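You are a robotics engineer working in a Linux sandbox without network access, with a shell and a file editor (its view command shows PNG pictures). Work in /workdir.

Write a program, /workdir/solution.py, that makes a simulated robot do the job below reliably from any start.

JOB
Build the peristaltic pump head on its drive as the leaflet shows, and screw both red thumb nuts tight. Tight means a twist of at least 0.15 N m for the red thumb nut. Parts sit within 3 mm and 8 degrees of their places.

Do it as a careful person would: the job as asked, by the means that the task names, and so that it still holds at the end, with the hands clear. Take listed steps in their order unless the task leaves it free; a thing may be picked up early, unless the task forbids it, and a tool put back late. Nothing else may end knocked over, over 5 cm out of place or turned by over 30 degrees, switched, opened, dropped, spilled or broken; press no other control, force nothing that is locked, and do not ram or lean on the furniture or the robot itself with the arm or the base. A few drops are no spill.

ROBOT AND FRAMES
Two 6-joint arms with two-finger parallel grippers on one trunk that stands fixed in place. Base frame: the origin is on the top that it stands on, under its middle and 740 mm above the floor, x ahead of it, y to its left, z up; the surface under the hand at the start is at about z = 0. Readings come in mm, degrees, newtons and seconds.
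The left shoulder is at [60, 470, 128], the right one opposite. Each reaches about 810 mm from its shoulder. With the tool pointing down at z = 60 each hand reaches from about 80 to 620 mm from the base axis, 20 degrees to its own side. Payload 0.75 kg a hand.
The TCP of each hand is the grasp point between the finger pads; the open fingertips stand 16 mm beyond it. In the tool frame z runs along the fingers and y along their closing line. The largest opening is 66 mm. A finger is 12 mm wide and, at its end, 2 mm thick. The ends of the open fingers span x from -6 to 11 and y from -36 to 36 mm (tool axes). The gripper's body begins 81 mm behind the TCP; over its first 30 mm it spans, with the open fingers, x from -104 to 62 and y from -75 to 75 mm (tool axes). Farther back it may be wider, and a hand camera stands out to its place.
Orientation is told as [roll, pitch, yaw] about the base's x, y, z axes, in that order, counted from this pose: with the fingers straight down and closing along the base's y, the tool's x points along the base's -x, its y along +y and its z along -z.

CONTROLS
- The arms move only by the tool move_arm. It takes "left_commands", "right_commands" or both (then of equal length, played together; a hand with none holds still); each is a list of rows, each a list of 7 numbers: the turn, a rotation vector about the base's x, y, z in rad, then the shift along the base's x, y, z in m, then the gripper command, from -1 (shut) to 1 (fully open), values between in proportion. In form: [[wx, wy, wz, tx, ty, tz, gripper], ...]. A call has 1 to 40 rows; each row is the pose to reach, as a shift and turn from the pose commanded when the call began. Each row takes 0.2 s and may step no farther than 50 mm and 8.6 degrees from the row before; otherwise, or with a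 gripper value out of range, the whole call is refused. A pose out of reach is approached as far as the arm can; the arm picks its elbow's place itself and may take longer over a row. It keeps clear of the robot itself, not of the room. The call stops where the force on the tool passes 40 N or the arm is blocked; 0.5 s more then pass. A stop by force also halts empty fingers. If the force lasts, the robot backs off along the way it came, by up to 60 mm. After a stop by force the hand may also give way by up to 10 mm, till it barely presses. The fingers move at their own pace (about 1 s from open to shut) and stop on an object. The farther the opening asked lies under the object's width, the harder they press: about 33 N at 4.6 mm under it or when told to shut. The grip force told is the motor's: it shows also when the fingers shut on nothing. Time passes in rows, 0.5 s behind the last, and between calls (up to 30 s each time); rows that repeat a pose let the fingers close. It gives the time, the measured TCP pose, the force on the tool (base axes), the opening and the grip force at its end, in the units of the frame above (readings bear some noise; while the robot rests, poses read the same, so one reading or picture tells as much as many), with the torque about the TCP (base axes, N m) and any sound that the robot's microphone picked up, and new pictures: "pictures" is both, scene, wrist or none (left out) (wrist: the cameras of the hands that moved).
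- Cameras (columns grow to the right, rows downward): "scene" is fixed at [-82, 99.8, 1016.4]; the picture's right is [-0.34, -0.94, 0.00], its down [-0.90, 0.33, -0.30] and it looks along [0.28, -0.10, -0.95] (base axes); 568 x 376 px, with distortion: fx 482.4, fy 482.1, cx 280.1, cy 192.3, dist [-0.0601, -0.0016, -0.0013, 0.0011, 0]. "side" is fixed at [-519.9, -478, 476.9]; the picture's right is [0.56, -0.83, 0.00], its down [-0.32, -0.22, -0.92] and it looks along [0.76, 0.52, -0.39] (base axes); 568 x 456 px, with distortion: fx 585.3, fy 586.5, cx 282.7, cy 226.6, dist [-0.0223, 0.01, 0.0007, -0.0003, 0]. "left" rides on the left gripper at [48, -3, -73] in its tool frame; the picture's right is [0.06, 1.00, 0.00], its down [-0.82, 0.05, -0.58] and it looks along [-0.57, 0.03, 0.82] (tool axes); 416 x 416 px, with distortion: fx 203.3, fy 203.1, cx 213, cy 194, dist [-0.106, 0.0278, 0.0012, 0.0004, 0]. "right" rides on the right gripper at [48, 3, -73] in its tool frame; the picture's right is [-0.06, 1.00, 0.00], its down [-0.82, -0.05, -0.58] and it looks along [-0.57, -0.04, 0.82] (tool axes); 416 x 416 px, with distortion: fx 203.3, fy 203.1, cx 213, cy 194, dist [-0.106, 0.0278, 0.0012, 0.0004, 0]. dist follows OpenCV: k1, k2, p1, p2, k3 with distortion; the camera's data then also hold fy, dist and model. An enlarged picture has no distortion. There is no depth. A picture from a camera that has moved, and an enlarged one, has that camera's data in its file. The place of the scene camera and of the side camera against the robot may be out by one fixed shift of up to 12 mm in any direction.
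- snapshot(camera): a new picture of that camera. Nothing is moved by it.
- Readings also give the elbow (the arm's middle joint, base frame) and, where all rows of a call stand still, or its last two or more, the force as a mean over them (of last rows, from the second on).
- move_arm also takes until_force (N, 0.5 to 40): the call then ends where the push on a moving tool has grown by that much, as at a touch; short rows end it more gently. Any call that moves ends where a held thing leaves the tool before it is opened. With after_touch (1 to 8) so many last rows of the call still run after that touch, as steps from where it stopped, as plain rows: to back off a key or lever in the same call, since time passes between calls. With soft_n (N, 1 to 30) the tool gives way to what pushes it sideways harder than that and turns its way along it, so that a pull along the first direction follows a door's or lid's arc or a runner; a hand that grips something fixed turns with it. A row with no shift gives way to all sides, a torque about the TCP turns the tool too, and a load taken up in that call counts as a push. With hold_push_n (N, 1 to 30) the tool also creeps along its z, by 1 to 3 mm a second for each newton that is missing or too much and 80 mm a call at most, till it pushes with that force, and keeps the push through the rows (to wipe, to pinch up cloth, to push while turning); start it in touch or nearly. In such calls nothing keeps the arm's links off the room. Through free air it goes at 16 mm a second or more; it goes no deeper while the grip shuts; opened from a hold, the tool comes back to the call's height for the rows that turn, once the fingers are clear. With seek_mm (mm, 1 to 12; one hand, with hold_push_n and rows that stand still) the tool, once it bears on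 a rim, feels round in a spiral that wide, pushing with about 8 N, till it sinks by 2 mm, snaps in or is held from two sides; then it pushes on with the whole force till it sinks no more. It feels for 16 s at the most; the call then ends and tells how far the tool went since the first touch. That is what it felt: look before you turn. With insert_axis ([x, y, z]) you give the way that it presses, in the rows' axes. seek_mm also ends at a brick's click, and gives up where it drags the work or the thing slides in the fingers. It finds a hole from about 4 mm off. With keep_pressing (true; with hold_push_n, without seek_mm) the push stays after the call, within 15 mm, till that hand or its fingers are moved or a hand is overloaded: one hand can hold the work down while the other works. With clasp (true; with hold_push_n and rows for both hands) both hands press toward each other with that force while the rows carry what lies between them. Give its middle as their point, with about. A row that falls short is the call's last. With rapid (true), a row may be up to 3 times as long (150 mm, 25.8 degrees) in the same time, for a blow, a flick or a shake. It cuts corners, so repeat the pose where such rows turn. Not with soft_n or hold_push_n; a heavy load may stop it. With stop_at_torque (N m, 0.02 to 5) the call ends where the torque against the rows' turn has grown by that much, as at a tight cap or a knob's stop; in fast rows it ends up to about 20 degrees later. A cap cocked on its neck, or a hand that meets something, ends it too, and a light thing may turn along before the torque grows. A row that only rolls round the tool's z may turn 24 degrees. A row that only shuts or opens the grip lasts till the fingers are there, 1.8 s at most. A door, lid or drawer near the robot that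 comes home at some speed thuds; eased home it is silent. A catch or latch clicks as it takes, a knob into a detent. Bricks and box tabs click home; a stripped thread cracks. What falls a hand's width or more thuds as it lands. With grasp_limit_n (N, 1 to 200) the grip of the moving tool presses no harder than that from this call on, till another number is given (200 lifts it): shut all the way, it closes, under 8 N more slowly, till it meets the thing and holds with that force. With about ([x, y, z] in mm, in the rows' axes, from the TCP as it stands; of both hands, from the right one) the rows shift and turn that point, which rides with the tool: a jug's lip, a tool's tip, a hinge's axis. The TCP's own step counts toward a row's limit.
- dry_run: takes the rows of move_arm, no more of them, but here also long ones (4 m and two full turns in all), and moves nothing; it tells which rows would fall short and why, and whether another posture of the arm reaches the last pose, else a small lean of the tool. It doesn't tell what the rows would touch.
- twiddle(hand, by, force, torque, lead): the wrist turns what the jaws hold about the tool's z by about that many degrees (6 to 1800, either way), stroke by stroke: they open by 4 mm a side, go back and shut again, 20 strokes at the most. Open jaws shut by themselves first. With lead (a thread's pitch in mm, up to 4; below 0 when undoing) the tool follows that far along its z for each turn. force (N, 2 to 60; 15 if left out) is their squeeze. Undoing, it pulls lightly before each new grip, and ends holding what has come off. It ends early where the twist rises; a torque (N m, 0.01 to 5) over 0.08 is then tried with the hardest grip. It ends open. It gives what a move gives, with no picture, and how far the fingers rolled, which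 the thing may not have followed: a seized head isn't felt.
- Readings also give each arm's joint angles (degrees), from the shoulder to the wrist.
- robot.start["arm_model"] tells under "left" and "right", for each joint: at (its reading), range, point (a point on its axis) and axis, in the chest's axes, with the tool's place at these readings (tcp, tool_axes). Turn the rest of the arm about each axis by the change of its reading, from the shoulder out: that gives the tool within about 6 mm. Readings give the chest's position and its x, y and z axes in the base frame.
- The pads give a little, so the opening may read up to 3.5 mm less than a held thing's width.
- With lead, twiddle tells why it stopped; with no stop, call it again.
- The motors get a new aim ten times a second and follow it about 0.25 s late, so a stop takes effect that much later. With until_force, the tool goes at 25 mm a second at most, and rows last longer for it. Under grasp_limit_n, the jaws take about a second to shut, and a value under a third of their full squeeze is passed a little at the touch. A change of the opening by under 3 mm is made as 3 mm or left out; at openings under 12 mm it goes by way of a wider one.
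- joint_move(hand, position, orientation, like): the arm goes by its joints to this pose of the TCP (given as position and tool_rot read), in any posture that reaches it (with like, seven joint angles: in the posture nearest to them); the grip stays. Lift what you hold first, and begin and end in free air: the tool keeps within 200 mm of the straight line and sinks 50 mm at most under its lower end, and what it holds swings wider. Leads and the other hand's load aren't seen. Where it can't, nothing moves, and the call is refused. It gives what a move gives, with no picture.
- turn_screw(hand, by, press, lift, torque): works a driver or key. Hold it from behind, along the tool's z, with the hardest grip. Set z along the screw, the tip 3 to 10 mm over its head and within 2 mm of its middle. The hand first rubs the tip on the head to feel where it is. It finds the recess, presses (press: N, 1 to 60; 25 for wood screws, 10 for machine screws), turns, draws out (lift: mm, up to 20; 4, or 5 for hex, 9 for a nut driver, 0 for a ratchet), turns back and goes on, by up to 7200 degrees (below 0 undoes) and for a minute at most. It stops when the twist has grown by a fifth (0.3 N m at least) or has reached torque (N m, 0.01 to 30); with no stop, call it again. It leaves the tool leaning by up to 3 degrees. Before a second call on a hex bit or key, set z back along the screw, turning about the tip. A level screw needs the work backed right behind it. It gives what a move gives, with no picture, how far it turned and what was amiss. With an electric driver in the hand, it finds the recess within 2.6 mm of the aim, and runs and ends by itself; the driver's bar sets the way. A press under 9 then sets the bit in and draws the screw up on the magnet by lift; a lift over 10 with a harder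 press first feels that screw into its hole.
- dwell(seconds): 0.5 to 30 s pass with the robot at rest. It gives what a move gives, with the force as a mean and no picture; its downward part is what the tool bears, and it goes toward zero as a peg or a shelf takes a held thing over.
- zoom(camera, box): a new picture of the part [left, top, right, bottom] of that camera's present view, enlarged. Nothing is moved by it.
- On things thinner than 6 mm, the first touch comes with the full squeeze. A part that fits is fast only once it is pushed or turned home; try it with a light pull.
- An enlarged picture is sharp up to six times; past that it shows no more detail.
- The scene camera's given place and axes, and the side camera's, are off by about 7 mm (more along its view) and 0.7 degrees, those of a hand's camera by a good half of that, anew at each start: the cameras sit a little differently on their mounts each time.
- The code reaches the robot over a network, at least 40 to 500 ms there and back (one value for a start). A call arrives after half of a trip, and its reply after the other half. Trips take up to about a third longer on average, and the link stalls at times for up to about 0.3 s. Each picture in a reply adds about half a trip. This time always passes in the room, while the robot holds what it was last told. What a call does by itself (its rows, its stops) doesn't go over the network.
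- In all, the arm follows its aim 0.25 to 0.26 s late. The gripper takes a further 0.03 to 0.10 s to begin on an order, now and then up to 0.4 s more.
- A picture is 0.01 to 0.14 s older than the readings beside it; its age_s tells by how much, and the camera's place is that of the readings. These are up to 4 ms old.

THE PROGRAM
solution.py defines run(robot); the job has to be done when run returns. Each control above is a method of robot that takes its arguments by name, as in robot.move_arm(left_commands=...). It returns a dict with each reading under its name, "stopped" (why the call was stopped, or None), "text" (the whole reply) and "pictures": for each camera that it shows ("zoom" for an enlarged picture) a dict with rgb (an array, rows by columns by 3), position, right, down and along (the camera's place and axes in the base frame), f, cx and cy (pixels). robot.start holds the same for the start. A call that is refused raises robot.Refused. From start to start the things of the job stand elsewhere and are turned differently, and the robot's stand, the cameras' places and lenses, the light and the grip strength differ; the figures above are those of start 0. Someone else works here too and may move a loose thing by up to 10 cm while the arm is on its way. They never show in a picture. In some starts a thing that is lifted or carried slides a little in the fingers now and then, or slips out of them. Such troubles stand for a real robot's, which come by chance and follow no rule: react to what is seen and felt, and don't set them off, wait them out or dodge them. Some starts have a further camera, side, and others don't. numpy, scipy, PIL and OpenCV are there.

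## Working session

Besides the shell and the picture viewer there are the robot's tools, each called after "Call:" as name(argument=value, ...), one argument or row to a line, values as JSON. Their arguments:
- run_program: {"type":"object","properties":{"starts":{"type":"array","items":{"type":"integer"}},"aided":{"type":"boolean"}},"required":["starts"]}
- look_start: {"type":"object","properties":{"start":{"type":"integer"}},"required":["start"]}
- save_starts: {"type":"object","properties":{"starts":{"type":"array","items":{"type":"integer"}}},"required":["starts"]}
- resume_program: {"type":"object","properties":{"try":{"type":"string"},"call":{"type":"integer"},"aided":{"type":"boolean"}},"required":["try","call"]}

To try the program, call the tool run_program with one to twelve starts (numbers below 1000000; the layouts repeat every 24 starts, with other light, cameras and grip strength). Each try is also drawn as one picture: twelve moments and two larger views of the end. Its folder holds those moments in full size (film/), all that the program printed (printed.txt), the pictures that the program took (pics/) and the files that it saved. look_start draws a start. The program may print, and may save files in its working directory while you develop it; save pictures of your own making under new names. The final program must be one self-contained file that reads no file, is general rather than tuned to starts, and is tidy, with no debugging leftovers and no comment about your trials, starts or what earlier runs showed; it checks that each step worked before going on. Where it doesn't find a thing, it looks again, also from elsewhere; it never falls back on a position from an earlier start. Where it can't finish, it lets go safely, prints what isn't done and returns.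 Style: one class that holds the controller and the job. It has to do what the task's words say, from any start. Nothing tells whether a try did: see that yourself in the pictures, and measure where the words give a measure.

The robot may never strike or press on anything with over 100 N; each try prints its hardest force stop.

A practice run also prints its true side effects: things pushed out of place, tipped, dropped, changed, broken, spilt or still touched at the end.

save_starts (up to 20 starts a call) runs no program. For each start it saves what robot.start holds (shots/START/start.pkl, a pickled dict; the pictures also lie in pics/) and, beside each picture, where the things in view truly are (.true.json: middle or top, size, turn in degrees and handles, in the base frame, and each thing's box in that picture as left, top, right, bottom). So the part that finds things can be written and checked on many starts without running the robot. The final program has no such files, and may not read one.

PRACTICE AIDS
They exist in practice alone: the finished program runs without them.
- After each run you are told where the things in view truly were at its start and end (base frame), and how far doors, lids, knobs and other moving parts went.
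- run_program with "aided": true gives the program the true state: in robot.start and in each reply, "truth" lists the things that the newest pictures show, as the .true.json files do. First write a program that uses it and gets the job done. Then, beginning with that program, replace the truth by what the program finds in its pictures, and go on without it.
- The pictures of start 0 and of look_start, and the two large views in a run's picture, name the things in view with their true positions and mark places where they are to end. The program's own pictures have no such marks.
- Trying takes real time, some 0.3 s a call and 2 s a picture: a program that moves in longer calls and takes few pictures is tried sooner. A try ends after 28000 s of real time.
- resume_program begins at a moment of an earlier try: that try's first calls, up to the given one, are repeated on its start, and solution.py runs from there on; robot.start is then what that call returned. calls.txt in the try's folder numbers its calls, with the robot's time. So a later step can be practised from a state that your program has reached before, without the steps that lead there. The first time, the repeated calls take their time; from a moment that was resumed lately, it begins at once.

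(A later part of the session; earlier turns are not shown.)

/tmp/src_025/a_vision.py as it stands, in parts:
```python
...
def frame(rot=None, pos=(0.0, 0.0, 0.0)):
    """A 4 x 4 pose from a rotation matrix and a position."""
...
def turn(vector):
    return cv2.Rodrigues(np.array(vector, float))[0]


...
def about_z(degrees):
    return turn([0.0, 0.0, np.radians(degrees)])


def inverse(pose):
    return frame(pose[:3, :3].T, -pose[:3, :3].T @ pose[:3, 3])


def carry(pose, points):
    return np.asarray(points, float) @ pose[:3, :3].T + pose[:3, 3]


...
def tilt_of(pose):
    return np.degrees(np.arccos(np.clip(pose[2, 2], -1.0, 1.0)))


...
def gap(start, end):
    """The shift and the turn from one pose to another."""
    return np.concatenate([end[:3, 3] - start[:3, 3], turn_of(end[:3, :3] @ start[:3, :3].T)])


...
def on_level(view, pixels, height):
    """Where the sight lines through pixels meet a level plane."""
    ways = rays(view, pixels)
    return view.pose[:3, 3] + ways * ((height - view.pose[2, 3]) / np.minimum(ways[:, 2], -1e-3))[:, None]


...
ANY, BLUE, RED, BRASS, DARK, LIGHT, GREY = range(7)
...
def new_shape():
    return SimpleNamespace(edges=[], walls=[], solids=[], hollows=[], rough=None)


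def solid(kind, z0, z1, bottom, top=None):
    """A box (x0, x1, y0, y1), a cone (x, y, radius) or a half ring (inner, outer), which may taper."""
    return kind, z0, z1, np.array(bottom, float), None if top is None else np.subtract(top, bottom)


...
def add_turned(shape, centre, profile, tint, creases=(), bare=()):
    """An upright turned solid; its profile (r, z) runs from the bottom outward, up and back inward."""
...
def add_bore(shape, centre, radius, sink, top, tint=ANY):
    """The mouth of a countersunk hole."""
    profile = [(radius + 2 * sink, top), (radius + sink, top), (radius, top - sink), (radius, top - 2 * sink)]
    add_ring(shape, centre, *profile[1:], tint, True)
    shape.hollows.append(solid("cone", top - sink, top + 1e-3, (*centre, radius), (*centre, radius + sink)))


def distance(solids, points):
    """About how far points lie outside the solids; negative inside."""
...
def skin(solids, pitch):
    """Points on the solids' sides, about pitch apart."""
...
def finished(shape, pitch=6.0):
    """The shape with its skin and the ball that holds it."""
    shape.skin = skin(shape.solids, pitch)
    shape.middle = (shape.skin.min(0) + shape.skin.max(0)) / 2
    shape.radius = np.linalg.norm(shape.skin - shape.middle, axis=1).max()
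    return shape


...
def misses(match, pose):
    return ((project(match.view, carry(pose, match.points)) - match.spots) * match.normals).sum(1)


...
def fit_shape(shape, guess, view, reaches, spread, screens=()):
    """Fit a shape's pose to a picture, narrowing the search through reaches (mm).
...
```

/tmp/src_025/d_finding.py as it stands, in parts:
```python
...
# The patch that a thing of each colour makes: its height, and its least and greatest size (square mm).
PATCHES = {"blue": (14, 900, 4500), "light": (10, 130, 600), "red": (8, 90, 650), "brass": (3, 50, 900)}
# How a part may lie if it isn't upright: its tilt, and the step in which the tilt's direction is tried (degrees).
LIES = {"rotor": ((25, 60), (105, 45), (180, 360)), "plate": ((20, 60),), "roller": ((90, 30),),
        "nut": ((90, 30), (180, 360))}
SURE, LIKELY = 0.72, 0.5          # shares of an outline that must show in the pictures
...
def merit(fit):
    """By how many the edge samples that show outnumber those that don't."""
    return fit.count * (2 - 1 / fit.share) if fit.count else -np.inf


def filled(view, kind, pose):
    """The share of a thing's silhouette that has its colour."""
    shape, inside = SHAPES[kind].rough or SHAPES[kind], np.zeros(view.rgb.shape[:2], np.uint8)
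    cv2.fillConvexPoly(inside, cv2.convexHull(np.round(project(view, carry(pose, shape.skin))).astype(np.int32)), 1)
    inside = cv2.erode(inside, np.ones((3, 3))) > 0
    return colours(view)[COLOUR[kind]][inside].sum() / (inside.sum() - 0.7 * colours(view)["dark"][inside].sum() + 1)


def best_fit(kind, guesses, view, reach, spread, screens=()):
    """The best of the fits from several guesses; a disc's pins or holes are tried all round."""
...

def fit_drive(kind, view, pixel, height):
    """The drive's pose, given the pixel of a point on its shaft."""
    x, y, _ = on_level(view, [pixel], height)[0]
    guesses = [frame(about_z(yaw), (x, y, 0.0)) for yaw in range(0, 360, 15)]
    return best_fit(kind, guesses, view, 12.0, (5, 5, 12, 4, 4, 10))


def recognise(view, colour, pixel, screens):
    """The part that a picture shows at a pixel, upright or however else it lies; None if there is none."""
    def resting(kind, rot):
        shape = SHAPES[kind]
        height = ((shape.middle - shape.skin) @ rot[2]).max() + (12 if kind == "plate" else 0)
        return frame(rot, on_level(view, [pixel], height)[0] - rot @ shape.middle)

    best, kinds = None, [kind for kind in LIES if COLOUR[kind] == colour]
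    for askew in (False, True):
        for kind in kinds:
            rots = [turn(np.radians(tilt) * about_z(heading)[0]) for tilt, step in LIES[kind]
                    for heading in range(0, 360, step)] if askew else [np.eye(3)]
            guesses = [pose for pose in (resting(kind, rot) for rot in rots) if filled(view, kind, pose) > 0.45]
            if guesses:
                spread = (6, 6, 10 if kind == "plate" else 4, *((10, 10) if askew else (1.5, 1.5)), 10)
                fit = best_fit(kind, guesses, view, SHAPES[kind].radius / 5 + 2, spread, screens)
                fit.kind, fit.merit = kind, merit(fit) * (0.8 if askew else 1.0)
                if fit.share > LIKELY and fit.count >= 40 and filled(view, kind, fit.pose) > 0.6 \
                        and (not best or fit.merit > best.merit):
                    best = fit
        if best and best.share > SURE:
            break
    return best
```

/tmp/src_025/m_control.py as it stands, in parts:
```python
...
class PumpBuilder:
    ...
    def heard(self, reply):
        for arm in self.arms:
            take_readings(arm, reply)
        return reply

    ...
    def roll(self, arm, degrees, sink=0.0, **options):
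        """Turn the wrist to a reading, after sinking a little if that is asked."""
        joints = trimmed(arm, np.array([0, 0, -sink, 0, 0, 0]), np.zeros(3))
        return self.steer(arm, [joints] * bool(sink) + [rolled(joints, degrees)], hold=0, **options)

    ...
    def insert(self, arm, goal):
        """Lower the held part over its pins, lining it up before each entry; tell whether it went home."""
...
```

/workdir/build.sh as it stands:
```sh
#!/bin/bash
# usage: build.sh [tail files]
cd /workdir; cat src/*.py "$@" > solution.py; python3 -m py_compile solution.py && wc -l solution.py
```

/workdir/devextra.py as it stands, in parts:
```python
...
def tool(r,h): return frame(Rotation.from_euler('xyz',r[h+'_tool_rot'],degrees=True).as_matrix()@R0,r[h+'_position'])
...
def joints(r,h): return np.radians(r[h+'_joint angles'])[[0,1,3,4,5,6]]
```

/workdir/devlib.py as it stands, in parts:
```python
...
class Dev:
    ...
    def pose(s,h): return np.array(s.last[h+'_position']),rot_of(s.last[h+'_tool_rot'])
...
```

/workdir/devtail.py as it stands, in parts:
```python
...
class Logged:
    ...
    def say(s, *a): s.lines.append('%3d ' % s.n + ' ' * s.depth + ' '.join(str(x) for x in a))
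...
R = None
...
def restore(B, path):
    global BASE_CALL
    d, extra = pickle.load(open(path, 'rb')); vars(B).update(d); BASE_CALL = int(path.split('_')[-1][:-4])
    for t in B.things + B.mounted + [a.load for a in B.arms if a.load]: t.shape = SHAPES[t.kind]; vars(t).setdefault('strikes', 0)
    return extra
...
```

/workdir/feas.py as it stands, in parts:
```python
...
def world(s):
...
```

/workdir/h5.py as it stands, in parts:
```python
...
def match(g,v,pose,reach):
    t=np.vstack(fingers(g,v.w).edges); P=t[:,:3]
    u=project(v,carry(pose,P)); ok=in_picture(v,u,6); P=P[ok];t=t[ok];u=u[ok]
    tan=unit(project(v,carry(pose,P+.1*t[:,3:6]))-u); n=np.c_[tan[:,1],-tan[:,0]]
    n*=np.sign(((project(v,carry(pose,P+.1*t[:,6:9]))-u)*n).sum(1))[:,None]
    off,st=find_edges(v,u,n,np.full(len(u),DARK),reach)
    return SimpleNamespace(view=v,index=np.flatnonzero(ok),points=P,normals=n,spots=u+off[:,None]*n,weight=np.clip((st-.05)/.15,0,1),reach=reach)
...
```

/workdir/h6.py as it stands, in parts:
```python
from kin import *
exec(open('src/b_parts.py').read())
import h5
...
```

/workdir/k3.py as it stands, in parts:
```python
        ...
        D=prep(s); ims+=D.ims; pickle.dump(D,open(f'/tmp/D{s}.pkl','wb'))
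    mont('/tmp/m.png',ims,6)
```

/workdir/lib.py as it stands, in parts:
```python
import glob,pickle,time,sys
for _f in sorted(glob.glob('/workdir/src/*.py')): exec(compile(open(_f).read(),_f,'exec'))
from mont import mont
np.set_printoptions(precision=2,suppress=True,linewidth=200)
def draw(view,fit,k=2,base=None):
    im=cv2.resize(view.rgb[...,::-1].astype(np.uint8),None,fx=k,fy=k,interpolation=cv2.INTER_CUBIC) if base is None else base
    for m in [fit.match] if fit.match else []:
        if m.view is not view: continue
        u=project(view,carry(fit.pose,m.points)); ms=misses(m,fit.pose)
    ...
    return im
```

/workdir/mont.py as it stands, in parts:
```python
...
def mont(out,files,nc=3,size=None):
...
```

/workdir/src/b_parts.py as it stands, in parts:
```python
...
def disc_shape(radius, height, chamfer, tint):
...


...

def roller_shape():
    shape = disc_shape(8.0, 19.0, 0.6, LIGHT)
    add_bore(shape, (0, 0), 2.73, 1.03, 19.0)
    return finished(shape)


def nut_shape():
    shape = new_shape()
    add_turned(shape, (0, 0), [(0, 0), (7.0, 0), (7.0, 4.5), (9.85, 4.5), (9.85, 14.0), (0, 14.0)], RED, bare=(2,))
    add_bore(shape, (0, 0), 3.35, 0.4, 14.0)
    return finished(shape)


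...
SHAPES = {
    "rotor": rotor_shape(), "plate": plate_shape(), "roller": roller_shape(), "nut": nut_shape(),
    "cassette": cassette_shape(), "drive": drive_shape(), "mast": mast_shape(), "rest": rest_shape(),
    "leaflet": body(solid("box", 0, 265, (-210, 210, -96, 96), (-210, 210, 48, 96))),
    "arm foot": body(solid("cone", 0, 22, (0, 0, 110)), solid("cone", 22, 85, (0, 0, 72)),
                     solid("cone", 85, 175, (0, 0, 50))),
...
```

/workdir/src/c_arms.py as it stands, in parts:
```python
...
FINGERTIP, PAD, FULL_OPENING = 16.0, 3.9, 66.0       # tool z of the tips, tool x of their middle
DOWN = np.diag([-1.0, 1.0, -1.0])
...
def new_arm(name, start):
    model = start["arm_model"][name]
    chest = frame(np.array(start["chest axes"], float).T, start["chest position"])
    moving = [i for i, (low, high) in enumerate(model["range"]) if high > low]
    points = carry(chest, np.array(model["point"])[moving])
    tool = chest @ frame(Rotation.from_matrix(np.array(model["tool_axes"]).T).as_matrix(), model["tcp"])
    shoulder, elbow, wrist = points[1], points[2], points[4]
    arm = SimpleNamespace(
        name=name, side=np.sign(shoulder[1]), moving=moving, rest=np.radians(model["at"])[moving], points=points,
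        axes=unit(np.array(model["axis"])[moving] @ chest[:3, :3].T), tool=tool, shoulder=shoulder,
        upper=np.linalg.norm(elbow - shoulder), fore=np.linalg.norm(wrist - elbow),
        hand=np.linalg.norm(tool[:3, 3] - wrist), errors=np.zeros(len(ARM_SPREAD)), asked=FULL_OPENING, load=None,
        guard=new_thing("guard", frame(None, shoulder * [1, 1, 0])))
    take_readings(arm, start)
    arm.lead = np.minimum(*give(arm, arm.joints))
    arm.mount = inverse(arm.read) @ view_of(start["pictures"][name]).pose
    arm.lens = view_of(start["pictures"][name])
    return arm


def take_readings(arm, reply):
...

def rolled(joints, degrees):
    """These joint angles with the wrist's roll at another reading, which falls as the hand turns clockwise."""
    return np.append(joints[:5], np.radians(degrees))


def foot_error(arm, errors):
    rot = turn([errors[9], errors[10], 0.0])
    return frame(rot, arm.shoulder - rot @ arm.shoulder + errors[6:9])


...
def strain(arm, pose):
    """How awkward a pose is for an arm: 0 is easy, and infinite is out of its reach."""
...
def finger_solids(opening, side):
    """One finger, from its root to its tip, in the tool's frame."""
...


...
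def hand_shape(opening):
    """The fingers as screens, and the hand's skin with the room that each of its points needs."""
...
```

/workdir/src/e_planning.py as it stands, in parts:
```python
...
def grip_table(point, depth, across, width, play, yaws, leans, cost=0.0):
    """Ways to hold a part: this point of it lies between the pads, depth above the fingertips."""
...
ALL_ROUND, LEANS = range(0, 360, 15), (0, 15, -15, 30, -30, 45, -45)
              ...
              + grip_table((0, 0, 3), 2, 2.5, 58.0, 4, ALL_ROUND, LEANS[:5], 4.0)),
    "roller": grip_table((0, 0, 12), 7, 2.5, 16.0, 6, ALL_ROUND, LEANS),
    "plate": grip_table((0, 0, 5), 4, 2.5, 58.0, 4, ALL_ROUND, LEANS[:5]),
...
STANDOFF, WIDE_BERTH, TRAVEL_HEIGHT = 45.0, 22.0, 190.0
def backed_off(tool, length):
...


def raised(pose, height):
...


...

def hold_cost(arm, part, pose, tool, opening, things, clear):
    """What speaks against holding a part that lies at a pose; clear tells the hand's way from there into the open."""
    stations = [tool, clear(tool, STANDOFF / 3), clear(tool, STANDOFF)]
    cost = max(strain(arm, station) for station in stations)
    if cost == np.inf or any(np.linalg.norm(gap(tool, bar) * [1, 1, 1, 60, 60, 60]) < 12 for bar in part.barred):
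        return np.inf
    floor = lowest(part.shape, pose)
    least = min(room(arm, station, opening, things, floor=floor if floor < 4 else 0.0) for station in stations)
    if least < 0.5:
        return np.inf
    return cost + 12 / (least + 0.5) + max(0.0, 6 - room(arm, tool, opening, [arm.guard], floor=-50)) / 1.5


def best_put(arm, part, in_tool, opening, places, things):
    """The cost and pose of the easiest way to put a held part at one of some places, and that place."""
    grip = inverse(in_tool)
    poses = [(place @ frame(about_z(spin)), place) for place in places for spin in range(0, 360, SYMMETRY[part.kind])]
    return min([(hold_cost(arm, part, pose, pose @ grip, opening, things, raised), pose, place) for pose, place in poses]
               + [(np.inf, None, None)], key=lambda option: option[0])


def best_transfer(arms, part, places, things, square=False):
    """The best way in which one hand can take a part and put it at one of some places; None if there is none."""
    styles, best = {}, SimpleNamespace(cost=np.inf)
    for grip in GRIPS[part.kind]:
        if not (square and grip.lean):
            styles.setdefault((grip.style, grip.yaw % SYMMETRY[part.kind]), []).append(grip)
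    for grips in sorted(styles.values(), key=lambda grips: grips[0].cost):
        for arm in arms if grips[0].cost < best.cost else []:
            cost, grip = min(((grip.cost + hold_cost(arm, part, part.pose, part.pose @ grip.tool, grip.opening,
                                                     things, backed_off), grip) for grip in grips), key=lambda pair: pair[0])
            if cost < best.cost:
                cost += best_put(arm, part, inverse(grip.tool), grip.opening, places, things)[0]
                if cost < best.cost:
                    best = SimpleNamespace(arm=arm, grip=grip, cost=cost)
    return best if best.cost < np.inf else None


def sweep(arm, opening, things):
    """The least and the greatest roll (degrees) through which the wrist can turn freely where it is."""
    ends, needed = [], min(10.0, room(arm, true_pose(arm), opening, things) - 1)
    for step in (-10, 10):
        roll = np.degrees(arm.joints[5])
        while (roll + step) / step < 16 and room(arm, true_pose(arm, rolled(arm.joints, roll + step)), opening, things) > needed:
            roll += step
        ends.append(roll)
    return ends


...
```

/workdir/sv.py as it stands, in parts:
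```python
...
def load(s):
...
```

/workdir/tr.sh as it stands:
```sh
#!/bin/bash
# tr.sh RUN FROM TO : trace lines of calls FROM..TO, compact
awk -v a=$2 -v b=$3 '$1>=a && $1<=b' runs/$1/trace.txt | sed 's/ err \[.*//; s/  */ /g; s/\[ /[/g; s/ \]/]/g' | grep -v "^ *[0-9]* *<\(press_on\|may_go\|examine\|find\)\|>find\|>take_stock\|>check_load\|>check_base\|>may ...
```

```bash
cd /workdir && export OMP_NUM_THREADS=1 && cat > /tmp/t.py <<'E'
import sys; sys.path.insert(0,'/workdir')
from feas import *
from scipy.optimize import differential_evolution
things,drive=world(3)
nut=[t for t in things if t.kind=='nut'][0]
mast=things[0]; drive.shape=SHAPES['drive with cassette']
B=[solid("box", -96, -75, (-20, 20, -76, 76)), solid("box", -102, -96, (-36, 32, -76, 76)),
                  solid("box", -86, -75, (42, 63, -10, 10), (52, 55, -10, 10)), solid("box", -96, -95, (48, 52, -10, 10)),
                  solid("box", -121, -99, (-116, -39, -22, 22), (-105, -98, -22, 22)),solid("box", -141, -121, (-80, -39, -22, 22), (-116, -39, -22, 22))]
SK={op:np.vstack([skin(B[:2],8),skin(B[2:],3)]+[skin(finger_solids(op,s)[:4],5) for s in (1,-1)]) for op in (28,66)}
def tool_of(x,depth=6):
    yaw,lean,off,ac=x
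    rot=about_z(yaw)@turn([0,np.radians(lean),0])@DOWN
    return frame(rot,nut.pose[:3,3]+np.array([0,0,9.5])-rot@[ac,off,16-depth])
def clear(x,op,show=False):
    out=[]; P=carry(tool_of(x),SK[op])
    for t in (mast,drive):
        d=distance(t.shape.solids,carry(inverse(t.pose),P)); i=d.argmin(); out.append(d[i])
        if show: print('   ',t.kind,'%.1f'%d[i],SK[op][i],P[i])
    return min(out)
for op,ob in ((28,.1),(66,19)):
  for yb in ((-60,60),(120,240)):
    r=differential_evolution(lambda x:-clear(x,op),[yb,(-30,30),(-ob,ob),(0,6)],seed=1,maxiter=20,popsize=10,polish=False)
    print(op,r.x,-r.fun); clear(r.x,op,True)
E
python3 /tmp/t.py
```

```text
28 [-0.44  1.69 -0.07  5.98] 2.647907778807877
    mast 2.7 [ 61.   -10.   -83.25] [ 25.69 -11.53 104.33]
    drive 2.6 [ -90.62   -7.33 -101.75] [177.81 -10.03 118.35]
28 [206.5    0.22  -0.04   1.08] -0.8043618449213454
    mast -0.7 [ -75.88  -22.   -107.25] [ -1.06 -16.89 126.45]
    drive -0.8 [ 22.  40. -37.] [114.43 -28.58  56.58]
66 [-0.61  1.65 -8.54  5.98] 2.673841858667032
    mast 2.7 [ 61.   -10.   -83.25] [ 25.67  -2.9  104.29]
    drive 2.7 [ -90.62  -16.13 -101.75] [177.69 -10.65 118.43]
66 [194.36   1.91 -18.76   4.45] 0.06138615612940157
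    mast 0.1 [-26.67 -51.27 -45.67] [38.02 21.31 64.1 ]
    drive 0.1 [ 27.33  55.8  -45.67] [116.86 -69.02  65.9 ]
```

```bash
cd /workdir && export OMP_NUM_THREADS=1 && python3 - <<'E'
import pickle,numpy as np
L=pickle.load(open('runs/025_start122/log.pkl','rb'))
for e in L:
    if e.get('n') in (294,295,296) and e['call']=='move_arm':
        print(e['n'],{k:v for k,v in e['k'].items() if 'comm' not in k}); r=np.array(e['k']['right_commands']); r[:,3:6]*=1000; r[:,:3]*=57.3; print(r.round(1)[[0,1,-1]],len(r)); print(e['r']['text'][:330])
        print({k:v for k,v in e['r'].items() if k.startswith('right_') and k[6:9] in('pos','too','ft_','mom')})
E
cat > t_res.py <<'E'
RESUME = True
def dev(B):
    restore(B, '/workdir/runs/025_start122/ckpt_275.pkl'); B.heard(R.start); a = B.arms[0]; a.lead = np.zeros(6); a.asked = 0.0
    for k in range(1, 9):
        B.roll(a, 74 - 28.6 * k, 1.0 * (k == 1), stop_at_torque=0.2)
        if k in (2, 5, 8):
            r = R.snapshot(camera='right'); R.say([(t['name'][:6], t['centre']) for t in r['truth'] if 'nut' in t['name'] or 'drive' in t['name']])
E
./build.sh devtail.py t_res.py
```

```text
294 {'until_force': 12}
[[ -0.7  -0.1   0.1   0.6  -0.1  -8.5  -1. ]
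 [ -0.8  -0.1   0.    0.7  -0.1 -12.7  -1. ]
 [ -0.7  -0.2  -0.    0.8  -0.2 -15.7  -1. ]] 4
t: 538.2
left_position: [195.9, 362.9, 302.2]
left_tool_rot: [0.2, -0.5, -45.2]
left_ft_force: [0.1, 0.1, 0.1]
left_moment: [0.01, 0.02, 0.03]
left_gripper_width: 66.0
left_grip_force: 0.1
left_joint angles: [38.5, -33.2, 0.0, 105.7, -0.2, 107.1, -6.9]
left_elbow: [-29.9, 540.8, 412.1]
right_position: [104.4, -80.6, 120.7]
right
{'right_position': [104.4, -80.6, 120.7], 'right_tool_rot': [-1.8, 3.1, 7.1], 'right_ft_force': [0.6, 1.3, 3.7], 'right_moment': [-0.03, 0.03, -0.01]}
295 {'until_force': 12}
[[ -1.3   0.    0.4  -0.6  -1.4 -11.5  -1. ]
 [ -1.5   0.    0.5  -0.6  -1.6 -14.3  -1. ]
 [ -1.5   0.    0.5  -0.6  -1.6 -14.3  -1. ]] 3
t: 540.3
left_position: [196.0, 362.7, 302.8]
left_tool_rot: [0.2, -0.5, -45.2]
left_ft_force: [0.7, 0.0, -0.4]
left_moment: [-0.02, 0.01, 0.0]
left_gripper_width: 66.0
left_grip_force: 0.1
left_joint angles: [38.5, -33.2, 0.0, 105.7, -0.2, 107.1, -6.9]
left_elbow: [-29.9, 540.8, 412.1]
right_position: [104.8, -81.3, 115.5]
righ
{'right_position': [104.8, -81.3, 115.5], 'right_tool_rot': [-2.1, 3.1, 7.4], 'right_ft_force': [0.0, 3.9, 6.5], 'right_moment': [-0.21, 0.07, -0.03]}
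296 {'stop_at_torque': 0.2}
[[-7.000e-01  1.000e-01 -0.000e+00 -2.000e-01 -1.200e+00 -5.900e+00
  -1.000e+00]
 [ 3.000e-01  6.000e-01  2.090e+01 -2.000e-01 -1.200e+00 -5.900e+00
  -1.000e+00]
 [ 1.140e+01  5.300e+00  2.298e+02 -2.000e-01 -1.400e+00 -5.900e+00
  -1.000e+00]] 12
t: 543.9
left_position: [196.0, 362.7, 302.8]
left_tool_rot: [0.2, -0.5, -45.2]
left_ft_force: [-0.3, 0.2, 0.3]
left_moment: [0.0, 0.0, 0.02]
left_gripper_width: 66.0
left_grip_force: 0.1
left_joint angles: [38.5, -33.2, 0.0, 105.7, -0.2, 107.1, -6.9]
left_elbow: [-29.9, 540.8, 412.1]
right_position: [106.2, -79.6, 112.0]
right_
{'right_position': [106.2, -79.6, 112.0], 'right_tool_rot': [-1.5, -3.0, -123.7], 'right_ft_force': [1.5, 7.0, -1.1], 'right_moment': [-0.17, -0.07, -0.27]}
1853 solution.py
```

Call:
resume_program(
  try="025_start122",
  call=295,
  aided=true,
)

```text
start 122: the program ran to its end; ended at 553 s after 11 calls; force stops 0; side effects: pp nut1 is still touched; picture: runs/028_start122/film.png
truly, at the start (base frame, mm): pump drive middle [149.0, -66.0, 58.0], turned 94.0 degrees; rotor middle [2.0, 128.0, 16.0], turned 111.0 degrees; rotor plate middle [236.0, 229.0, 22.0], turned 93.0 degrees; roller middle [280.0, -106.0, 10.0], turned -178.0 degrees; roller middle [127.0, 70.0, 10.0], turned 13.0 degrees; roller middle [86.0, 260.0, 10.0], turned 160.0 degrees; roller middle [198.0, 353.0, 10.0], turned -91.0 degrees; tube cassette middle [30.0, -284.0, 13.0], turned 116.0 degrees; red thumb nut middle [318.0, -155.0, 7.0], turned -72.0 degrees; red thumb nut middle [210.0, -340.0, 7.0], turned 115.0 degrees; rotor rest middle [238.0, 186.0, 9.0], turned 93.0 degrees
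truly, at the end (base frame, mm): pump drive middle [149.0, -67.0, 58.0], turned 94.0 degrees; rotor middle [163.0, -65.0, 85.0], turned 94.0 degrees; rotor plate middle [163.0, -65.0, 99.0], turned 94.0 degrees; roller middle [184.0, -64.0, 85.0], turned 155.0 degrees; roller middle [165.0, -86.0, 85.0], turned -73.0 degrees; roller middle [143.0, -67.0, 85.0], turned 89.0 degrees; roller middle [162.0, -45.0, 85.0], turned 138.0 degrees; tube cassette middle [150.0, -67.0, 79.0], turned 94.0 degrees; red thumb nut middle [318.0, -155.0, 7.0], turned -72.0 degrees; red thumb nut middle [99.0, -70.0, 105.0], turned 123.0 degrees; pump head leaflet middle [-191.0, -83.0, 133.0], turned 86.0 degrees; rotor rest middle [238.0, 185.0, 9.0], turned 93.0 degrees
```

```bash
cd /workdir && export OMP_NUM_THREADS=1
python3 - <<'E'
def sub(path,*pairs):
    s=open(path).read()
    for a,b in pairs:
        assert s.count(a)==1,(path,s.count(a),a[:70]); s=s.replace(a,b)
    open(path,'w').write(s)
open('ed.py','w').write('''def sub(path,*pairs):
    s=open(path).read()
    for a,b in pairs:
        assert s.count(a)==1,(path,s.count(a),a[:70]); s=s.replace(a,b)
    open(path,'w').write(s)
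def between(path,a,b,new):
    s=open(path).read(); assert s.count(a)==1,(a,s.count(a)); i=s.index(a); j=s.index(b,i+1) if b else len(s)
    open(path,'w').write(s[:i]+new+s[j:])
''')
from ed import *
between('src/c_arms.py','def rolled(','def foot_error','''def roll_of(arm):
    """The wrist's roll in degrees, which grows as the hand turns clockwise."""
    return arm.handed * np.degrees(arm.joints[5])


def rolled(arm, joints, degrees):
    return np.append(joints[:5], arm.handed * np.radians(degrees))


''')
sub('src/c_arms.py',('''    take_readings(arm, start)
    arm.lead =''','''    take_readings(arm, start)
    arm.handed = np.sign(arm.axes[5] @ tool[:3, 2])
    arm.lead ='''))
sub('src/e_planning.py',
('roll = np.degrees(arm.joints[5])','roll = roll_of(arm)'),('rolled(arm.joints, roll + step)','rolled(arm, arm.joints, roll + step)'),
('''def hold_cost(arm, part, pose, tool, opening, things, clear):
    """What speaks against holding a part that lies at a pose; clear tells the hand's way from there into the open."""
    stations = [tool, clear(tool, STANDOFF / 3), clear(tool, STANDOFF)]
    cost = max(strain(arm, station) for station in stations)
''','''def hold_cost(arm, part, pose, tool, opening, things, putting=False):
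    """What speaks against taking a part that lies at a pose, or against putting it there."""
    stations = [raised(tool, 1.4 * way) if putting else backed_off(tool, way) for way in (0, STANDOFF / 3, STANDOFF)]
    cost = max(strain(arm, station) for station in stations)
'''),
('opening, things, raised), pose, place)','opening, things, True), pose, place)'),
('''grip.opening,
                                                     things, backed_off), grip) for grip in grips), key=lambda pair: pair[0])''','''grip.opening, things),
                               grip) for grip in grips), key=lambda pair: pair[0])'''),
('''    "roller": grip_table((0, 0, 12), 7, 2.5, 16.0, 6, ALL_ROUND, LEANS),''','''    "roller": (grip_table((0, 0, 12), 7, 2.5, 16.0, 6, ALL_ROUND, LEANS)
               + grip_table((0, 0, 10), 3.5, 3.0, 16.0, 6, ALL_ROUND, (45, -45, 135, -135), 2.0)),'''),
)
E
sed -n 1,25p src/e_planning.py
```

```text
# ---------------------------------------------------------------- planning grips and routes

def grip_table(point, depth, across, width, play, yaws, leans, cost=0.0):
    """Ways to hold a part: this point of it lies between the pads, depth above the fingertips."""
    grips = []
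    for lean in leans:
        for yaw in yaws:
            rot = about_z(yaw) @ turn([0.0, np.radians(lean), 0.0]) @ DOWN
            grips.append(SimpleNamespace(
                tool=frame(rot, point - rot @ [across, 0.0, FINGERTIP - depth]), yaw=yaw, lean=lean,
                style=(width, depth, lean), width=width, opening=min(FULL_OPENING, width + 2 * play), cost=cost + (abs(lean) / 15) ** 1.5))
    return grips


ALL_ROUND, LEANS = range(0, 360, 15), (0, 15, -15, 30, -30, 45, -45)
GRIPS = {
    "rotor": (grip_table((0, 0, 20), 7, 2.0, 21.0, 6, range(45, 360, 90), [0])
              + grip_table((0, 0, 3), 2, 2.5, 58.0, 4, ALL_ROUND, LEANS[:5], 4.0)),
    "roller": (grip_table((0, 0, 12), 7, 2.5, 16.0, 6, ALL_ROUND, LEANS)
               + grip_table((0, 0, 10), 3.5, 3.0, 16.0, 6, ALL_ROUND, (45, -45, 135, -135), 2.0)),
    "plate": grip_table((0, 0, 5), 4, 2.5, 58.0, 4, ALL_ROUND, LEANS[:5]),
    "cassette": grip_table((0, 62, 16), 9, 2.5, 24.0, 7, (90, 270), LEANS[:5]),
    "nut": grip_table((0, 0, 9.5), 6, 0.5, 20.4, 6, ALL_ROUND, LEANS),
}
SYMMETRY = {"rotor": 90, "roller": 15, "plate": 90, "cassette": 360, "nut": 15}
```

```bash
cd /workdir && export OMP_NUM_THREADS=1 && python3 - <<'E'
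from ed import *
sub('src/e_planning.py',
('ALL_ROUND, (45, -45, 135, -135), 2.0)),','ALL_ROUND, (45, -45), 2.0)),'),
('grip_table((0, 0, 3), 2, 2.5, 58.0, 4, ALL_ROUND, LEANS[:5], 4.0)','grip_table((0, 0, 3), 2, 2.5, 58.0, 4, ALL_ROUND, (*LEANS, 60, -60), 4.0)'),
('''yaw=yaw, lean=lean,
                style=(width, depth, lean), width=width, opening=min(FULL_OPENING, width + 2 * play), cost=cost + (abs(lean) / 15) ** 1.5))''',
'''yaw=yaw, lean=lean,
                style=(width, depth, lean), width=width, opening=min(FULL_OPENING, width + 2 * play),
                cost=cost + (abs(lean) / 15) ** 1.5))'''))
between('src/d_finding.py','def recognise(',None,'''def recognise(view, kinds, pixel, screens):
    """The part of one of some kinds that a picture shows at a pixel, however it lies; None if there is none."""
    def resting(kind, rot):
        shape = SHAPES[kind]
        height = ((shape.middle - shape.skin) @ rot[2]).max() + (12 if kind == "plate" else 0)
        return frame(rot, on_level(view, [pixel], height)[0] - rot @ shape.middle)

    best = None
    for askew in (False, True):
        for kind in kinds:
            rots = [turn(np.radians(tilt) * about_z(heading)[0]) for tilt, step in LIES[kind]
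                    for heading in range(0, 360, step)] if askew else [np.eye(3)]
            guesses = [pose for pose in (resting(kind, rot) for rot in rots) if filled(view, kind, pose) > 0.45]
            if guesses:
                spread = (6, 6, 10 if kind == "plate" else 4, *((10, 10) if askew else (1.5, 1.5)), 10)
                fit = best_fit(kind, guesses, view, SHAPES[kind].radius / 5 + 2, spread, screens)
                fit.kind, fit.merit = kind, merit(fit) * (0.8 if askew else 1.0)
                if fit.share > LIKELY and fit.count >= 40 and filled(view, kind, fit.pose) > 0.6 \\
                        and (not best or fit.merit > best.merit):
                    best = fit
        if best and best.share > (SURE if len(kinds) == 1 else 0.92):
            break
    return best

''')
sub('src/d_finding.py',('"blue": (14, 900, 4500)','"blue": (14, 600, 6000)'))
E
grep -n "fit .* at" runs/025_start1*/trace.txt | python3 -c "
import sys,re,collections,numpy as np
D=collections.defaultdict(list)
for l in sys.stdin:
    g=re.search(r'fit (.*?) ([\d.]+)/(\d+) at \[(.*?)\] yaw \S+ tilt (\S+)',l)
    if g and float(g.group(5))>120 and abs(float(g.group(4).split()[2]))<45 and abs(float(g.group(4).split()[1]))<3: D[g.group(1)].append(float(g.group(2)))
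for k,v in D.items(): print(k,len(v),np.sort(v)[:12])
"; ./tr.sh 025_start143 23 45 150 | grep -v "mv \|settle\|>travel\|fit mast" | head -40
```

```text
rotor 12 [0.87 0.87 0.89 0.9  0.9  0.91 0.91 0.91 0.91 0.93 0.93 0.93]
roller 51 [0.52 0.59 0.62 0.63 0.67 0.68 0.68 0.71 0.74 0.74 0.75 0.76]
plate 10 [0.94 0.94 0.95 0.95 0.95 0.95 0.95 0.96 0.97 0.97]
cassette 7 [0.44 0.53 0.91 0.93 0.95 0.97 0.98]
cassette* 2 [0.54 1.  ]
nut 22 [0.52 0.52 0.75 0.87 0.87 0.87 0.89 0.89 0.9  0.9  0.93 0.97]
 23 fit drive 0.72/466 at [210.5 -42.2 -0.2] yaw -121.4 tilt 0.4 d [1.1 -1. -0.2 -0.4 -0.2 -0.1]
 23 cal [210. -41.4] -121.4 [0.1 -0. 0.3 0.2 0.1 0.] [-0.7 0.7 -0. 0.2 0.1 0.1] [0.5 -0.6 -0.2 -0.3 -0.2 -0.1]
 23 >map_table [4]
 23 fit rotor* 0.56/291 at [70.3 -326.6 7.] yaw -25.3 tilt 2.0 d [-2.6 -3. 7. -1.4 1.4 -25.3]
 23 fit plate* 0.69/200 at [70.4 -326.3 9.] yaw -29.4 tilt 0.1 d [-2.6 -2.7 -3. 0.1 -0. -29.4]
 23 fit rotor* 0.76/391 at [72.9 -322.2 12.2] yaw -31.7 tilt 32.1 d [-1.5 -5.6 0.2 7.7 1.6 -30.8]
 23 fit plate* 0.76/230 at [73.1 -321.4 10.] yaw -31.9 tilt 34.0 d [-1.2 0.6 -11.8 14.7 1.5 -30.8]
 23 fit rotor* 0.59/314 at [217.3 -300.1 17.1] yaw 1.6 tilt 4.4 d [-1.3 1. 17.1 1.7 -4.1 1.6]
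 23 fit plate* 0.99/294 at [217.1 -300.1 16.3] yaw 1.7 tilt 1.8 d [-1.4 1. 4.3 0.3 -1.7 1.7]
 23 fit nut* 1.00/100 at [108.5 355.7 -3.] yaw 0.0 tilt 0.8 d [-0.2 -0.4 -3. 0.7 0.3 0.]
 23 fit nut* 1.00/100 at [80.1 148.7 -4.9] yaw 0.0 tilt 0.6 d [-1.2 0. -4.9 0.3 0.5 0.]
 23 fit roller* 0.79/100 at [69.5 69.1 -1.1] yaw 0.0 tilt 0.3 d [1.6 0.6 -1.1 -0.1 0.3 0.]
 23 fit roller* 0.77/98 at [79.8 -169.3 -1.] yaw 0.0 tilt 0.2 d [0.4 -0.5 -1. 0.2 0. 0.]
 23 CHECKPOINT 23
 23 >fit_part rotor
 23 >fetch rotor [[210. -41.4 69.2]]
 23 >face [69.3 -329.9 25.8] 90
 23 >go_over R [67.5 -356.9 25.8] 115.8 86.2
 23 >park L
 25 <face R
 25 >examine R rotor[72.9 -322.2 12.2]
 26 fit rotor* 0.05/28 at [72.8 -321.8 12.8] yaw -35.3 tilt 33.9 d [-0.1 0.4 0.6 3. 2.4 -2.6]
 26 >fetch rotor [[210. -41.4 69.2]]
 26 >face [69.3 -329.9 0.] 240
 26 >go_over R [64.6 -401.8 0.] 240.0 86.2
 27 <face R
 28 fit roller* 0.43/55 at [11.9 -319.9 -0.3] yaw 0.0 tilt 0.3 d [0.7 1.9 -0.3 0.2 -0.3 0.]
 28 fit roller* 0.68/80 at [18.1 -309.9 10.8] yaw 4.7 tilt 76.5 d [7.2 1.6 3.1 -18.9 -25.3 -20.]
 28 fit roller* 0.87/111 at [295. -434. -2.] yaw -0.0 tilt 0.6 d [0.5 0.1 -2. -0.5 -0.3 -0.]
 28 >go_over R [130 -280.0] 300 90.0
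 30 fit roller* 0.36/46 at [8.3 -332. -0.4] yaw 0.0 tilt 0.7 d [0.6 -2.1 -0.4 -0.6 0.2 0.]
 30 fit roller* 0.61/62 at [10.4 -336. 8.5] yaw -4.8 tilt 78.0 d [3.4 -15.7 0.9 -120.2 -53.1 -60.]
 30 >go_over R [170 -70.0] 300 90.0
 32 >go_over L [130 280.0] 300 -90.0
 32 >park R
 35 >go_over L [170 70.0] 300 -90.0
 37 fit rotor* 0.32/161 at [-8.7 -323. 3.5] yaw 3.0 tilt 0.9 d [-7.1 -2.1 3.5 -0.9 0.1 3.]
 37 fit plate* 0.32/90 at [-5.6 -320.3 5.2] yaw 28.1 tilt 0.3 d [-4. 0.7 -6.8 -0.2 -0.3 28.1]
 37 fit rotor* 0.74/224 at [-2.5 -311.1 25.5] yaw -1.0 tilt 114.6 d [-5.9 -9.8 13.5 40.3 92.9 20.]
 37 fit plate* 0.35/105 at [10.8 -311.6 25.7] yaw 25.5 tilt 36.0 d [7.8 -3.6 4. -51. -22.5 21.6]
```

```bash
cd /workdir && export OMP_NUM_THREADS=1 && cat > /tmp/t.py <<'E'
import sys; sys.path.insert(0,'/workdir')
from lib import *
ims=[]
for f in sorted(glob.glob('runs/025*/log.pkl')):
    for e in pickle.load(open(f,'rb')):
        if e['call']=='note' and e['tag']=='fit' and tilt_of(e['pose'])>120 and abs(e['pose'][1,3])<3 and e['share']<0.69:
            im=e['rgb'][...,::-1].copy()
            for p,g in zip(e['px'],e['good']): cv2.circle(im,tuple(int(round(x)) for x in p),1,(0,255,0) if g else (0,0,255),-1)
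            cv2.putText(im,'%s %d %s %.2f'%(f[14:17],e['n'],e['kind'],e['share']),(5,20),0,.6,(0,255,255),2); ims.append(im)
print(len(ims)); mont('/tmp/m.png',ims[:12],4)
E
python3 /tmp/t.py
```

```text
12
```

View /tmp/m.png

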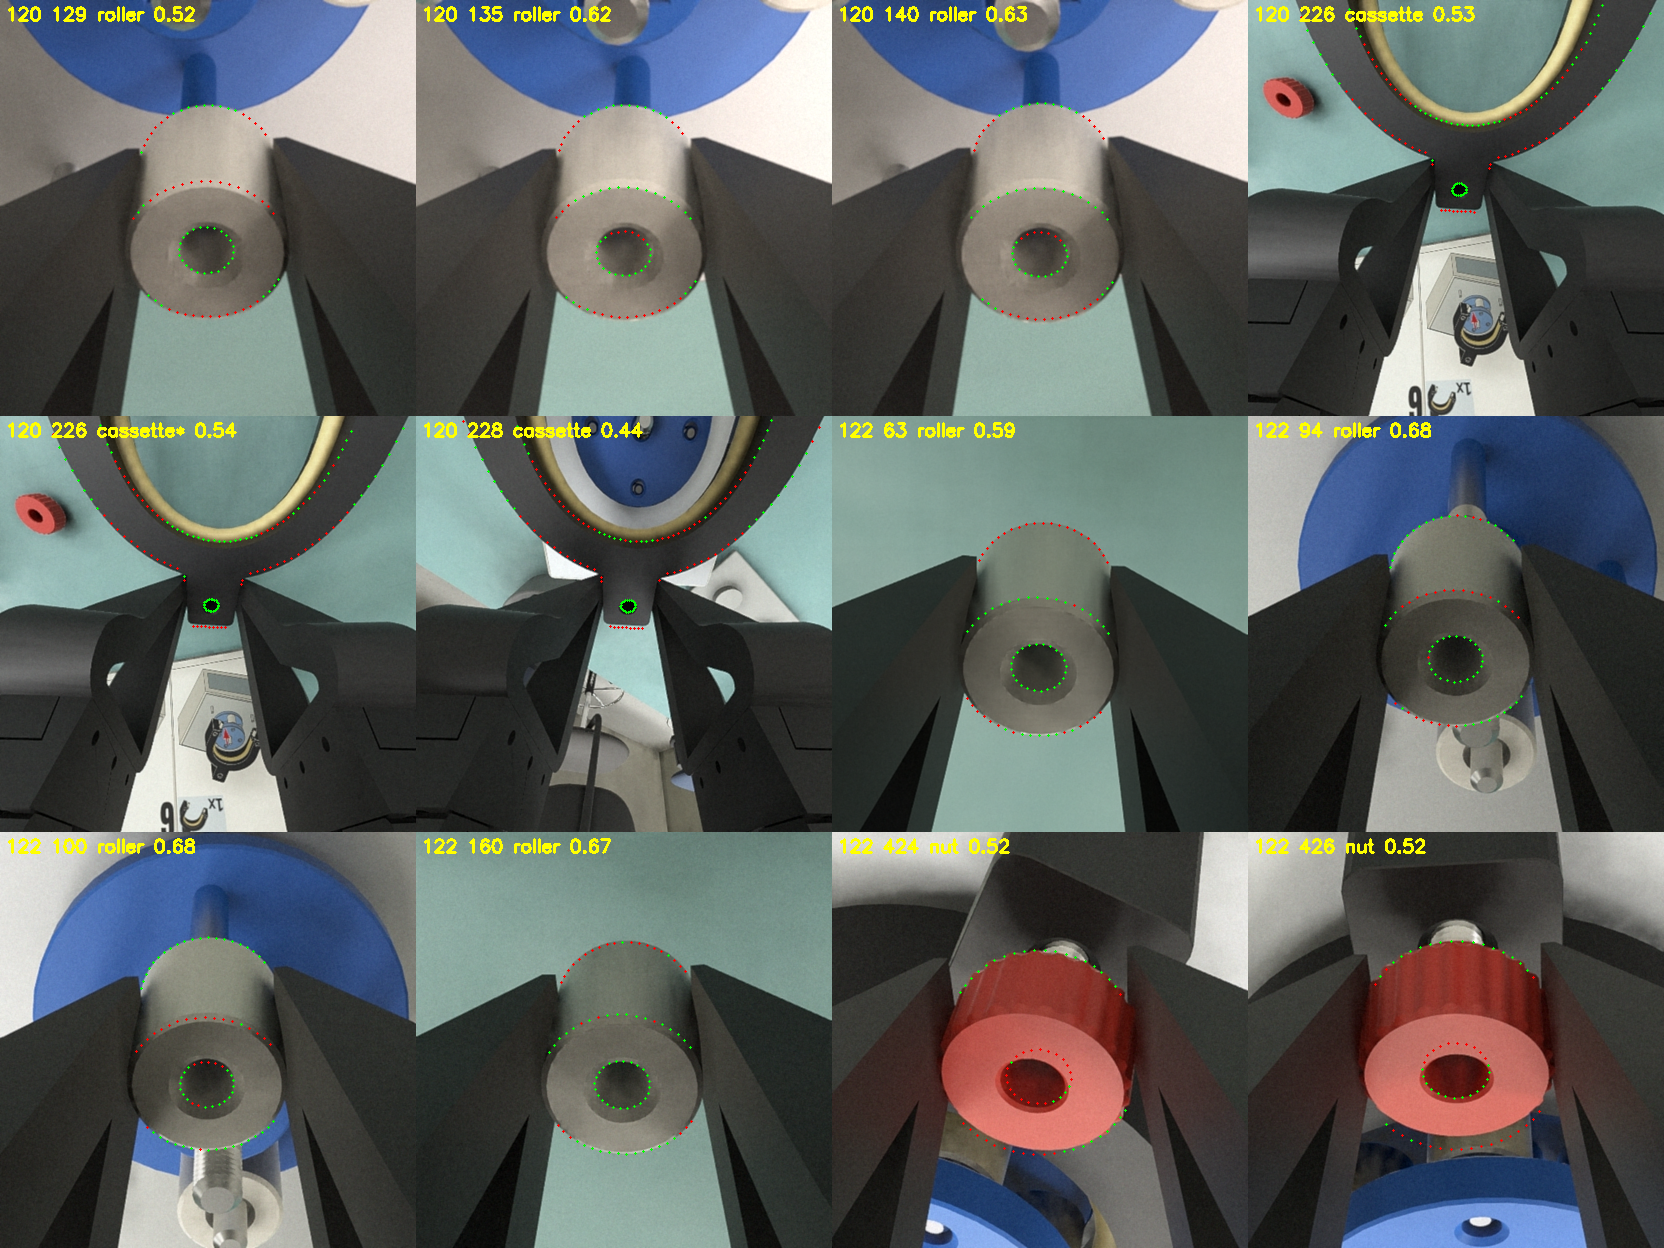

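```bash
cd /workdir && export OMP_NUM_THREADS=1 && python3 - <<'E'
from ed import *
sub('src/b_parts.py',
('''def roller_shape():
    shape = disc_shape(8.0, 19.0, 0.6, LIGHT)''','''def roller_shape(tint):
    shape = disc_shape(8.0, 19.0, 0.6, tint)'''),
('''"roller": roller_shape(), "nut": nut_shape(),''','''"roller": roller_shape(LIGHT), "nut": nut_shape(),
    "held roller": roller_shape(ANY),'''),
('''    add_turned(shape, (0, 0), [(0, 0), (7.0, 0), (7.0, 4.5), (9.85, 4.5), (9.85, 14.0), (0, 14.0)], RED, bare=(2,))
''','''    profile = [(0, 0), (7.0, 0), (7.0, 4.5), (9.85, 4.5), (9.85, 14.0), (0, 14.0)]
    add_turned(shape, (0, 0), profile, RED, creases=(4,), bare=(2,))
'''))
sub('src/d_finding.py',('def fit_drive(','''def fit_held(part, view):
    """A held part's pose in the tool's frame; it may have slid or tipped between the pads."""
    kind = "held roller" if part.kind == "roller" else part.kind
    fit = fit_shape(SHAPES[kind], part.in_tool, view, (4, 2, 1, 0.6), (3, 0.5, 2, 1, 3, 3))
    if fit.share > 0.8:
        return fit
    pads = frame(None, (0, 0, 10))
    guesses = [pads @ frame(turn([0, tip, 0]), (x, 0, z)) @ inverse(pads) @ part.in_tool
               for x, z in ((0, 0), (0, 4), (4, 0), (-4, 0)) for tip in (0.0, 0.08, -0.08, 0.22, -0.22)]
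    other = best_fit(kind, guesses, view, 3.0, (4, 0.5, 4, 1, 6, 4))
    return other if merit(other) > merit(fit) + 15 else fit


def fit_drive('''))
E
cat > /tmp/t.py <<'E'
import sys; sys.path.insert(0,'/workdir')
from lib import *
import collections
D=collections.defaultdict(list); last=None
for f in sorted(glob.glob('runs/025*/log.pkl')+glob.glob('runs/014*/log.pkl')):
    for e in pickle.load(open(f,'rb')):
        if e['call']=='note' and e['tag']=='fit' and tilt_of(e['pose'])>120 and abs(e['pose'][1,3])<3 and '*' not in e['kind'] and 'opening' in e['view']:
            v=SimpleNamespace(**e['view'],rgb=e['rgb'].astype(np.float32)); v.screens=[(x,np.eye(4),.6) for x in hand_shape(round(v.opening)).fingers]
            r=fit_held(SimpleNamespace(kind=e['kind'],in_tool=e['guess']),v); d=gap(e['pose'],r.pose)*[1,1,1,57,57,57]
            D[e['kind']].append([r.share,*d])
            if r.share<.7 or np.abs(d[:3]).max()>1: print(f[5:17],e['n'],e['kind'],'%.2f->%.2f'%(e['share'],r.share),d,r.pose[:3,3],'%.1f'%tilt_of(r.pose))
for k,v in D.items(): v=np.array(v); print(k,len(v),np.sort(v[:,0])[:6],np.median(v[:,1:],0),np.median(abs(v[:,1:]),0))
E
python3 /tmp/t.py
```

```text
014_start1/l 79 roller 0.93->0.89 [ 0.47  0.08 -1.09  0.06 -0.16  0.14] [-0.47  0.07 20.77] 165.6
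014_start1/l 82 roller 0.83->0.93 [ 0.6   0.08 -1.37  0.05 -0.21  0.11] [-0.45  0.04 20.64] 165.7
014_start1/l 87 roller 0.85->0.92 [ 0.67  0.09 -1.54  0.02 -0.23  0.06] [-0.46  0.04 20.66] 165.7
014_start1/l 127 roller 0.45->0.88 [ 4.18  0.23 -3.9   0.39  5.35 -0.16] [ 1.05 -0.01 21.53] 176.2
014_start1/l 146 roller 0.69->0.94 [ 0.85 -0.01 -1.02 -0.    0.8  -0.  ] [ 4.3   0.12 20.43] 161.6
014_start1/l 266 cassette 0.62->0.66 [ 0.   -0.   -0.01  0.01 -0.01 -0.1 ] [-61.94  -0.27   5.7 ] 164.7
014_start1/l 271 cassette 0.50->0.71 [  5.57  -0.06 -16.04  -0.11 -12.07   0.61] [-55.14  -0.26 -14.39] 149.5
014_start1/l 275 cassette 0.63->0.85 [-1.48 -0.01  4.84 -0.05  3.61 -0.1 ] [-61.94  -0.28   5.79] 164.8
025_start120 140 roller 0.63->0.89 [ 0.36  0.07 -1.11  0.05 -0.47 -0.02] [ 3.23 -0.08 22.12] 176.0
025_start120 226 cassette 0.53->0.97 [-1.67  0.19  0.6   0.04  3.83  0.06] [63.72  0.41 22.65] 177.0
025_start120 228 cassette 0.44->1.00 [-1.61  0.14  0.78  0.15  3.94  0.08] [63.66  0.38 22.72] 177.1
025_start122 131 roller 0.94->0.96 [ 0.72  0.03 -1.7  -0.01 -0.29 -0.03] [ 0.49  0.12 21.09] 165.7
025_start122 424 nut 0.52->0.76 [ -1.02   0.26  -3.98   1.03 -24.3    2.7 ] [-0.99  0.13 15.15] 156.8
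025_start122 426 nut 0.52->0.77 [ 1.4  -0.07  1.75 -0.16 15.43  0.07] [ 2.27 -0.1  20.59] 162.6
rotor 20 [0.87 0.87 0.88 0.89 0.89 0.89] [ 0.  0. -0. -0.  0. -0.] [0. 0. 0. 0. 0. 0.]
roller 77 [0.72 0.8  0.82 0.83 0.87 0.87] [-0.02  0.    0.04  0.    0.03 -0.  ] [0.09 0.01 0.24 0.02 0.12 0.  ]
plate 16 [0.94 0.94 0.95 0.95 0.95 0.95] [-0.  0.  0. -0. -0.  0.] [0. 0. 0. 0. 0. 0.]
cassette 35 [0.66 0.71 0.85 0.9  0.91 0.92] [ 0.  0.  0.  0.  0. -0.] [0. 0. 0. 0. 0. 0.]
nut 25 [0.76 0.77 0.82 0.84 0.86 0.88] [ 0.06 -0.01  0.17  0.    1.31 -0.01] [0.11 0.02 0.28 0.04 1.33 0.02]
```

```bash
cd /workdir && export OMP_NUM_THREADS=1 && cat > /tmp/t.py <<'E'
import sys; sys.path.insert(0,'/workdir')
from lib import *
V=[]
for f in sorted(glob.glob('runs/025*/log.pkl')+glob.glob('runs/024*/log.pkl')):
    for e in pickle.load(open(f,'rb')):
        if e['call']=='note' and e['tag']=='fit' and e['kind']=='nut' and e['share']>.8 and 'opening' in e['view']:
            v=SimpleNamespace(**e['view'],rgb=e['rgb'].astype(np.float32)); held=tilt_of(e['pose'])>120
            v.screens=[(x,np.eye(4) if held else v.tool,.6) for x in hand_shape(round(v.opening)).fingers]; V.append((held,v,e))
for R,H in ((9.85,14),(10,14),(10.1,14),(10,13.7),(10,13.5),(9.85,13.5)):
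    s=new_shape(); add_turned(s,(0,0),[(0,0),(7,0),(7,4.5),(R,4.5),(R,H),(0,H)],RED,creases=(4,),bare=(2,)); add_bore(s,(0,0),3.35,.4,H); finished(s)
    for h in (True,False):
        o=[]
        for held,v,e in [x for x in V if x[0]==h][:25]:
            r=fit_shape(s,e['pose'],v,(2,1,.6),(3,.5,2,1,3,3) if h else (2,2,1,.5,.5,3)); o.append([r.share,np.median(abs(misses(r.match,r.pose)))/r.match.slack,*r.pose[:3,3]*h+gap(e['pose'],r.pose)[:3]*(not h),np.degrees(r.pose[0,2])])
        print(R,H,h,len(o),np.median(o,0))
E
python3 /tmp/t.py
```

```text
9.85 14 True 24 [ 0.92  0.3   0.26 -0.06 19.61 -1.78]
9.85 14 False 25 [ 0.81  0.55 -0.01 -0.05  0.   -0.87]
10 14 True 24 [ 0.93  0.36 -0.09 -0.09 20.37 -2.23]
10 14 False 25 [ 0.8   0.5  -0.01  0.19 -0.35 -0.81]
10.1 14 True 24 [ 0.88  0.42 -0.26 -0.11 20.72 -2.56]
10.1 14 False 25 [ 0.72  0.47 -0.03  0.34 -0.54 -0.78]
10 13.7 True 24 [ 0.91  0.36  0.16 -0.06 19.8  -2.49]
10 13.7 False 25 [ 0.81  0.44 -0.01  0.17 -0.2  -0.85]
10 13.5 True 24 [ 0.9   0.38  0.28 -0.06 19.4  -2.78]
10 13.5 False 25 [ 0.81  0.43 -0.02  0.14 -0.05 -0.86]
9.85 13.5 True 24 [ 0.9   0.32  0.65 -0.03 18.67 -2.24]
9.85 13.5 False 25 [ 0.84  0.53 -0.02 -0.11  0.52 -0.91]
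```

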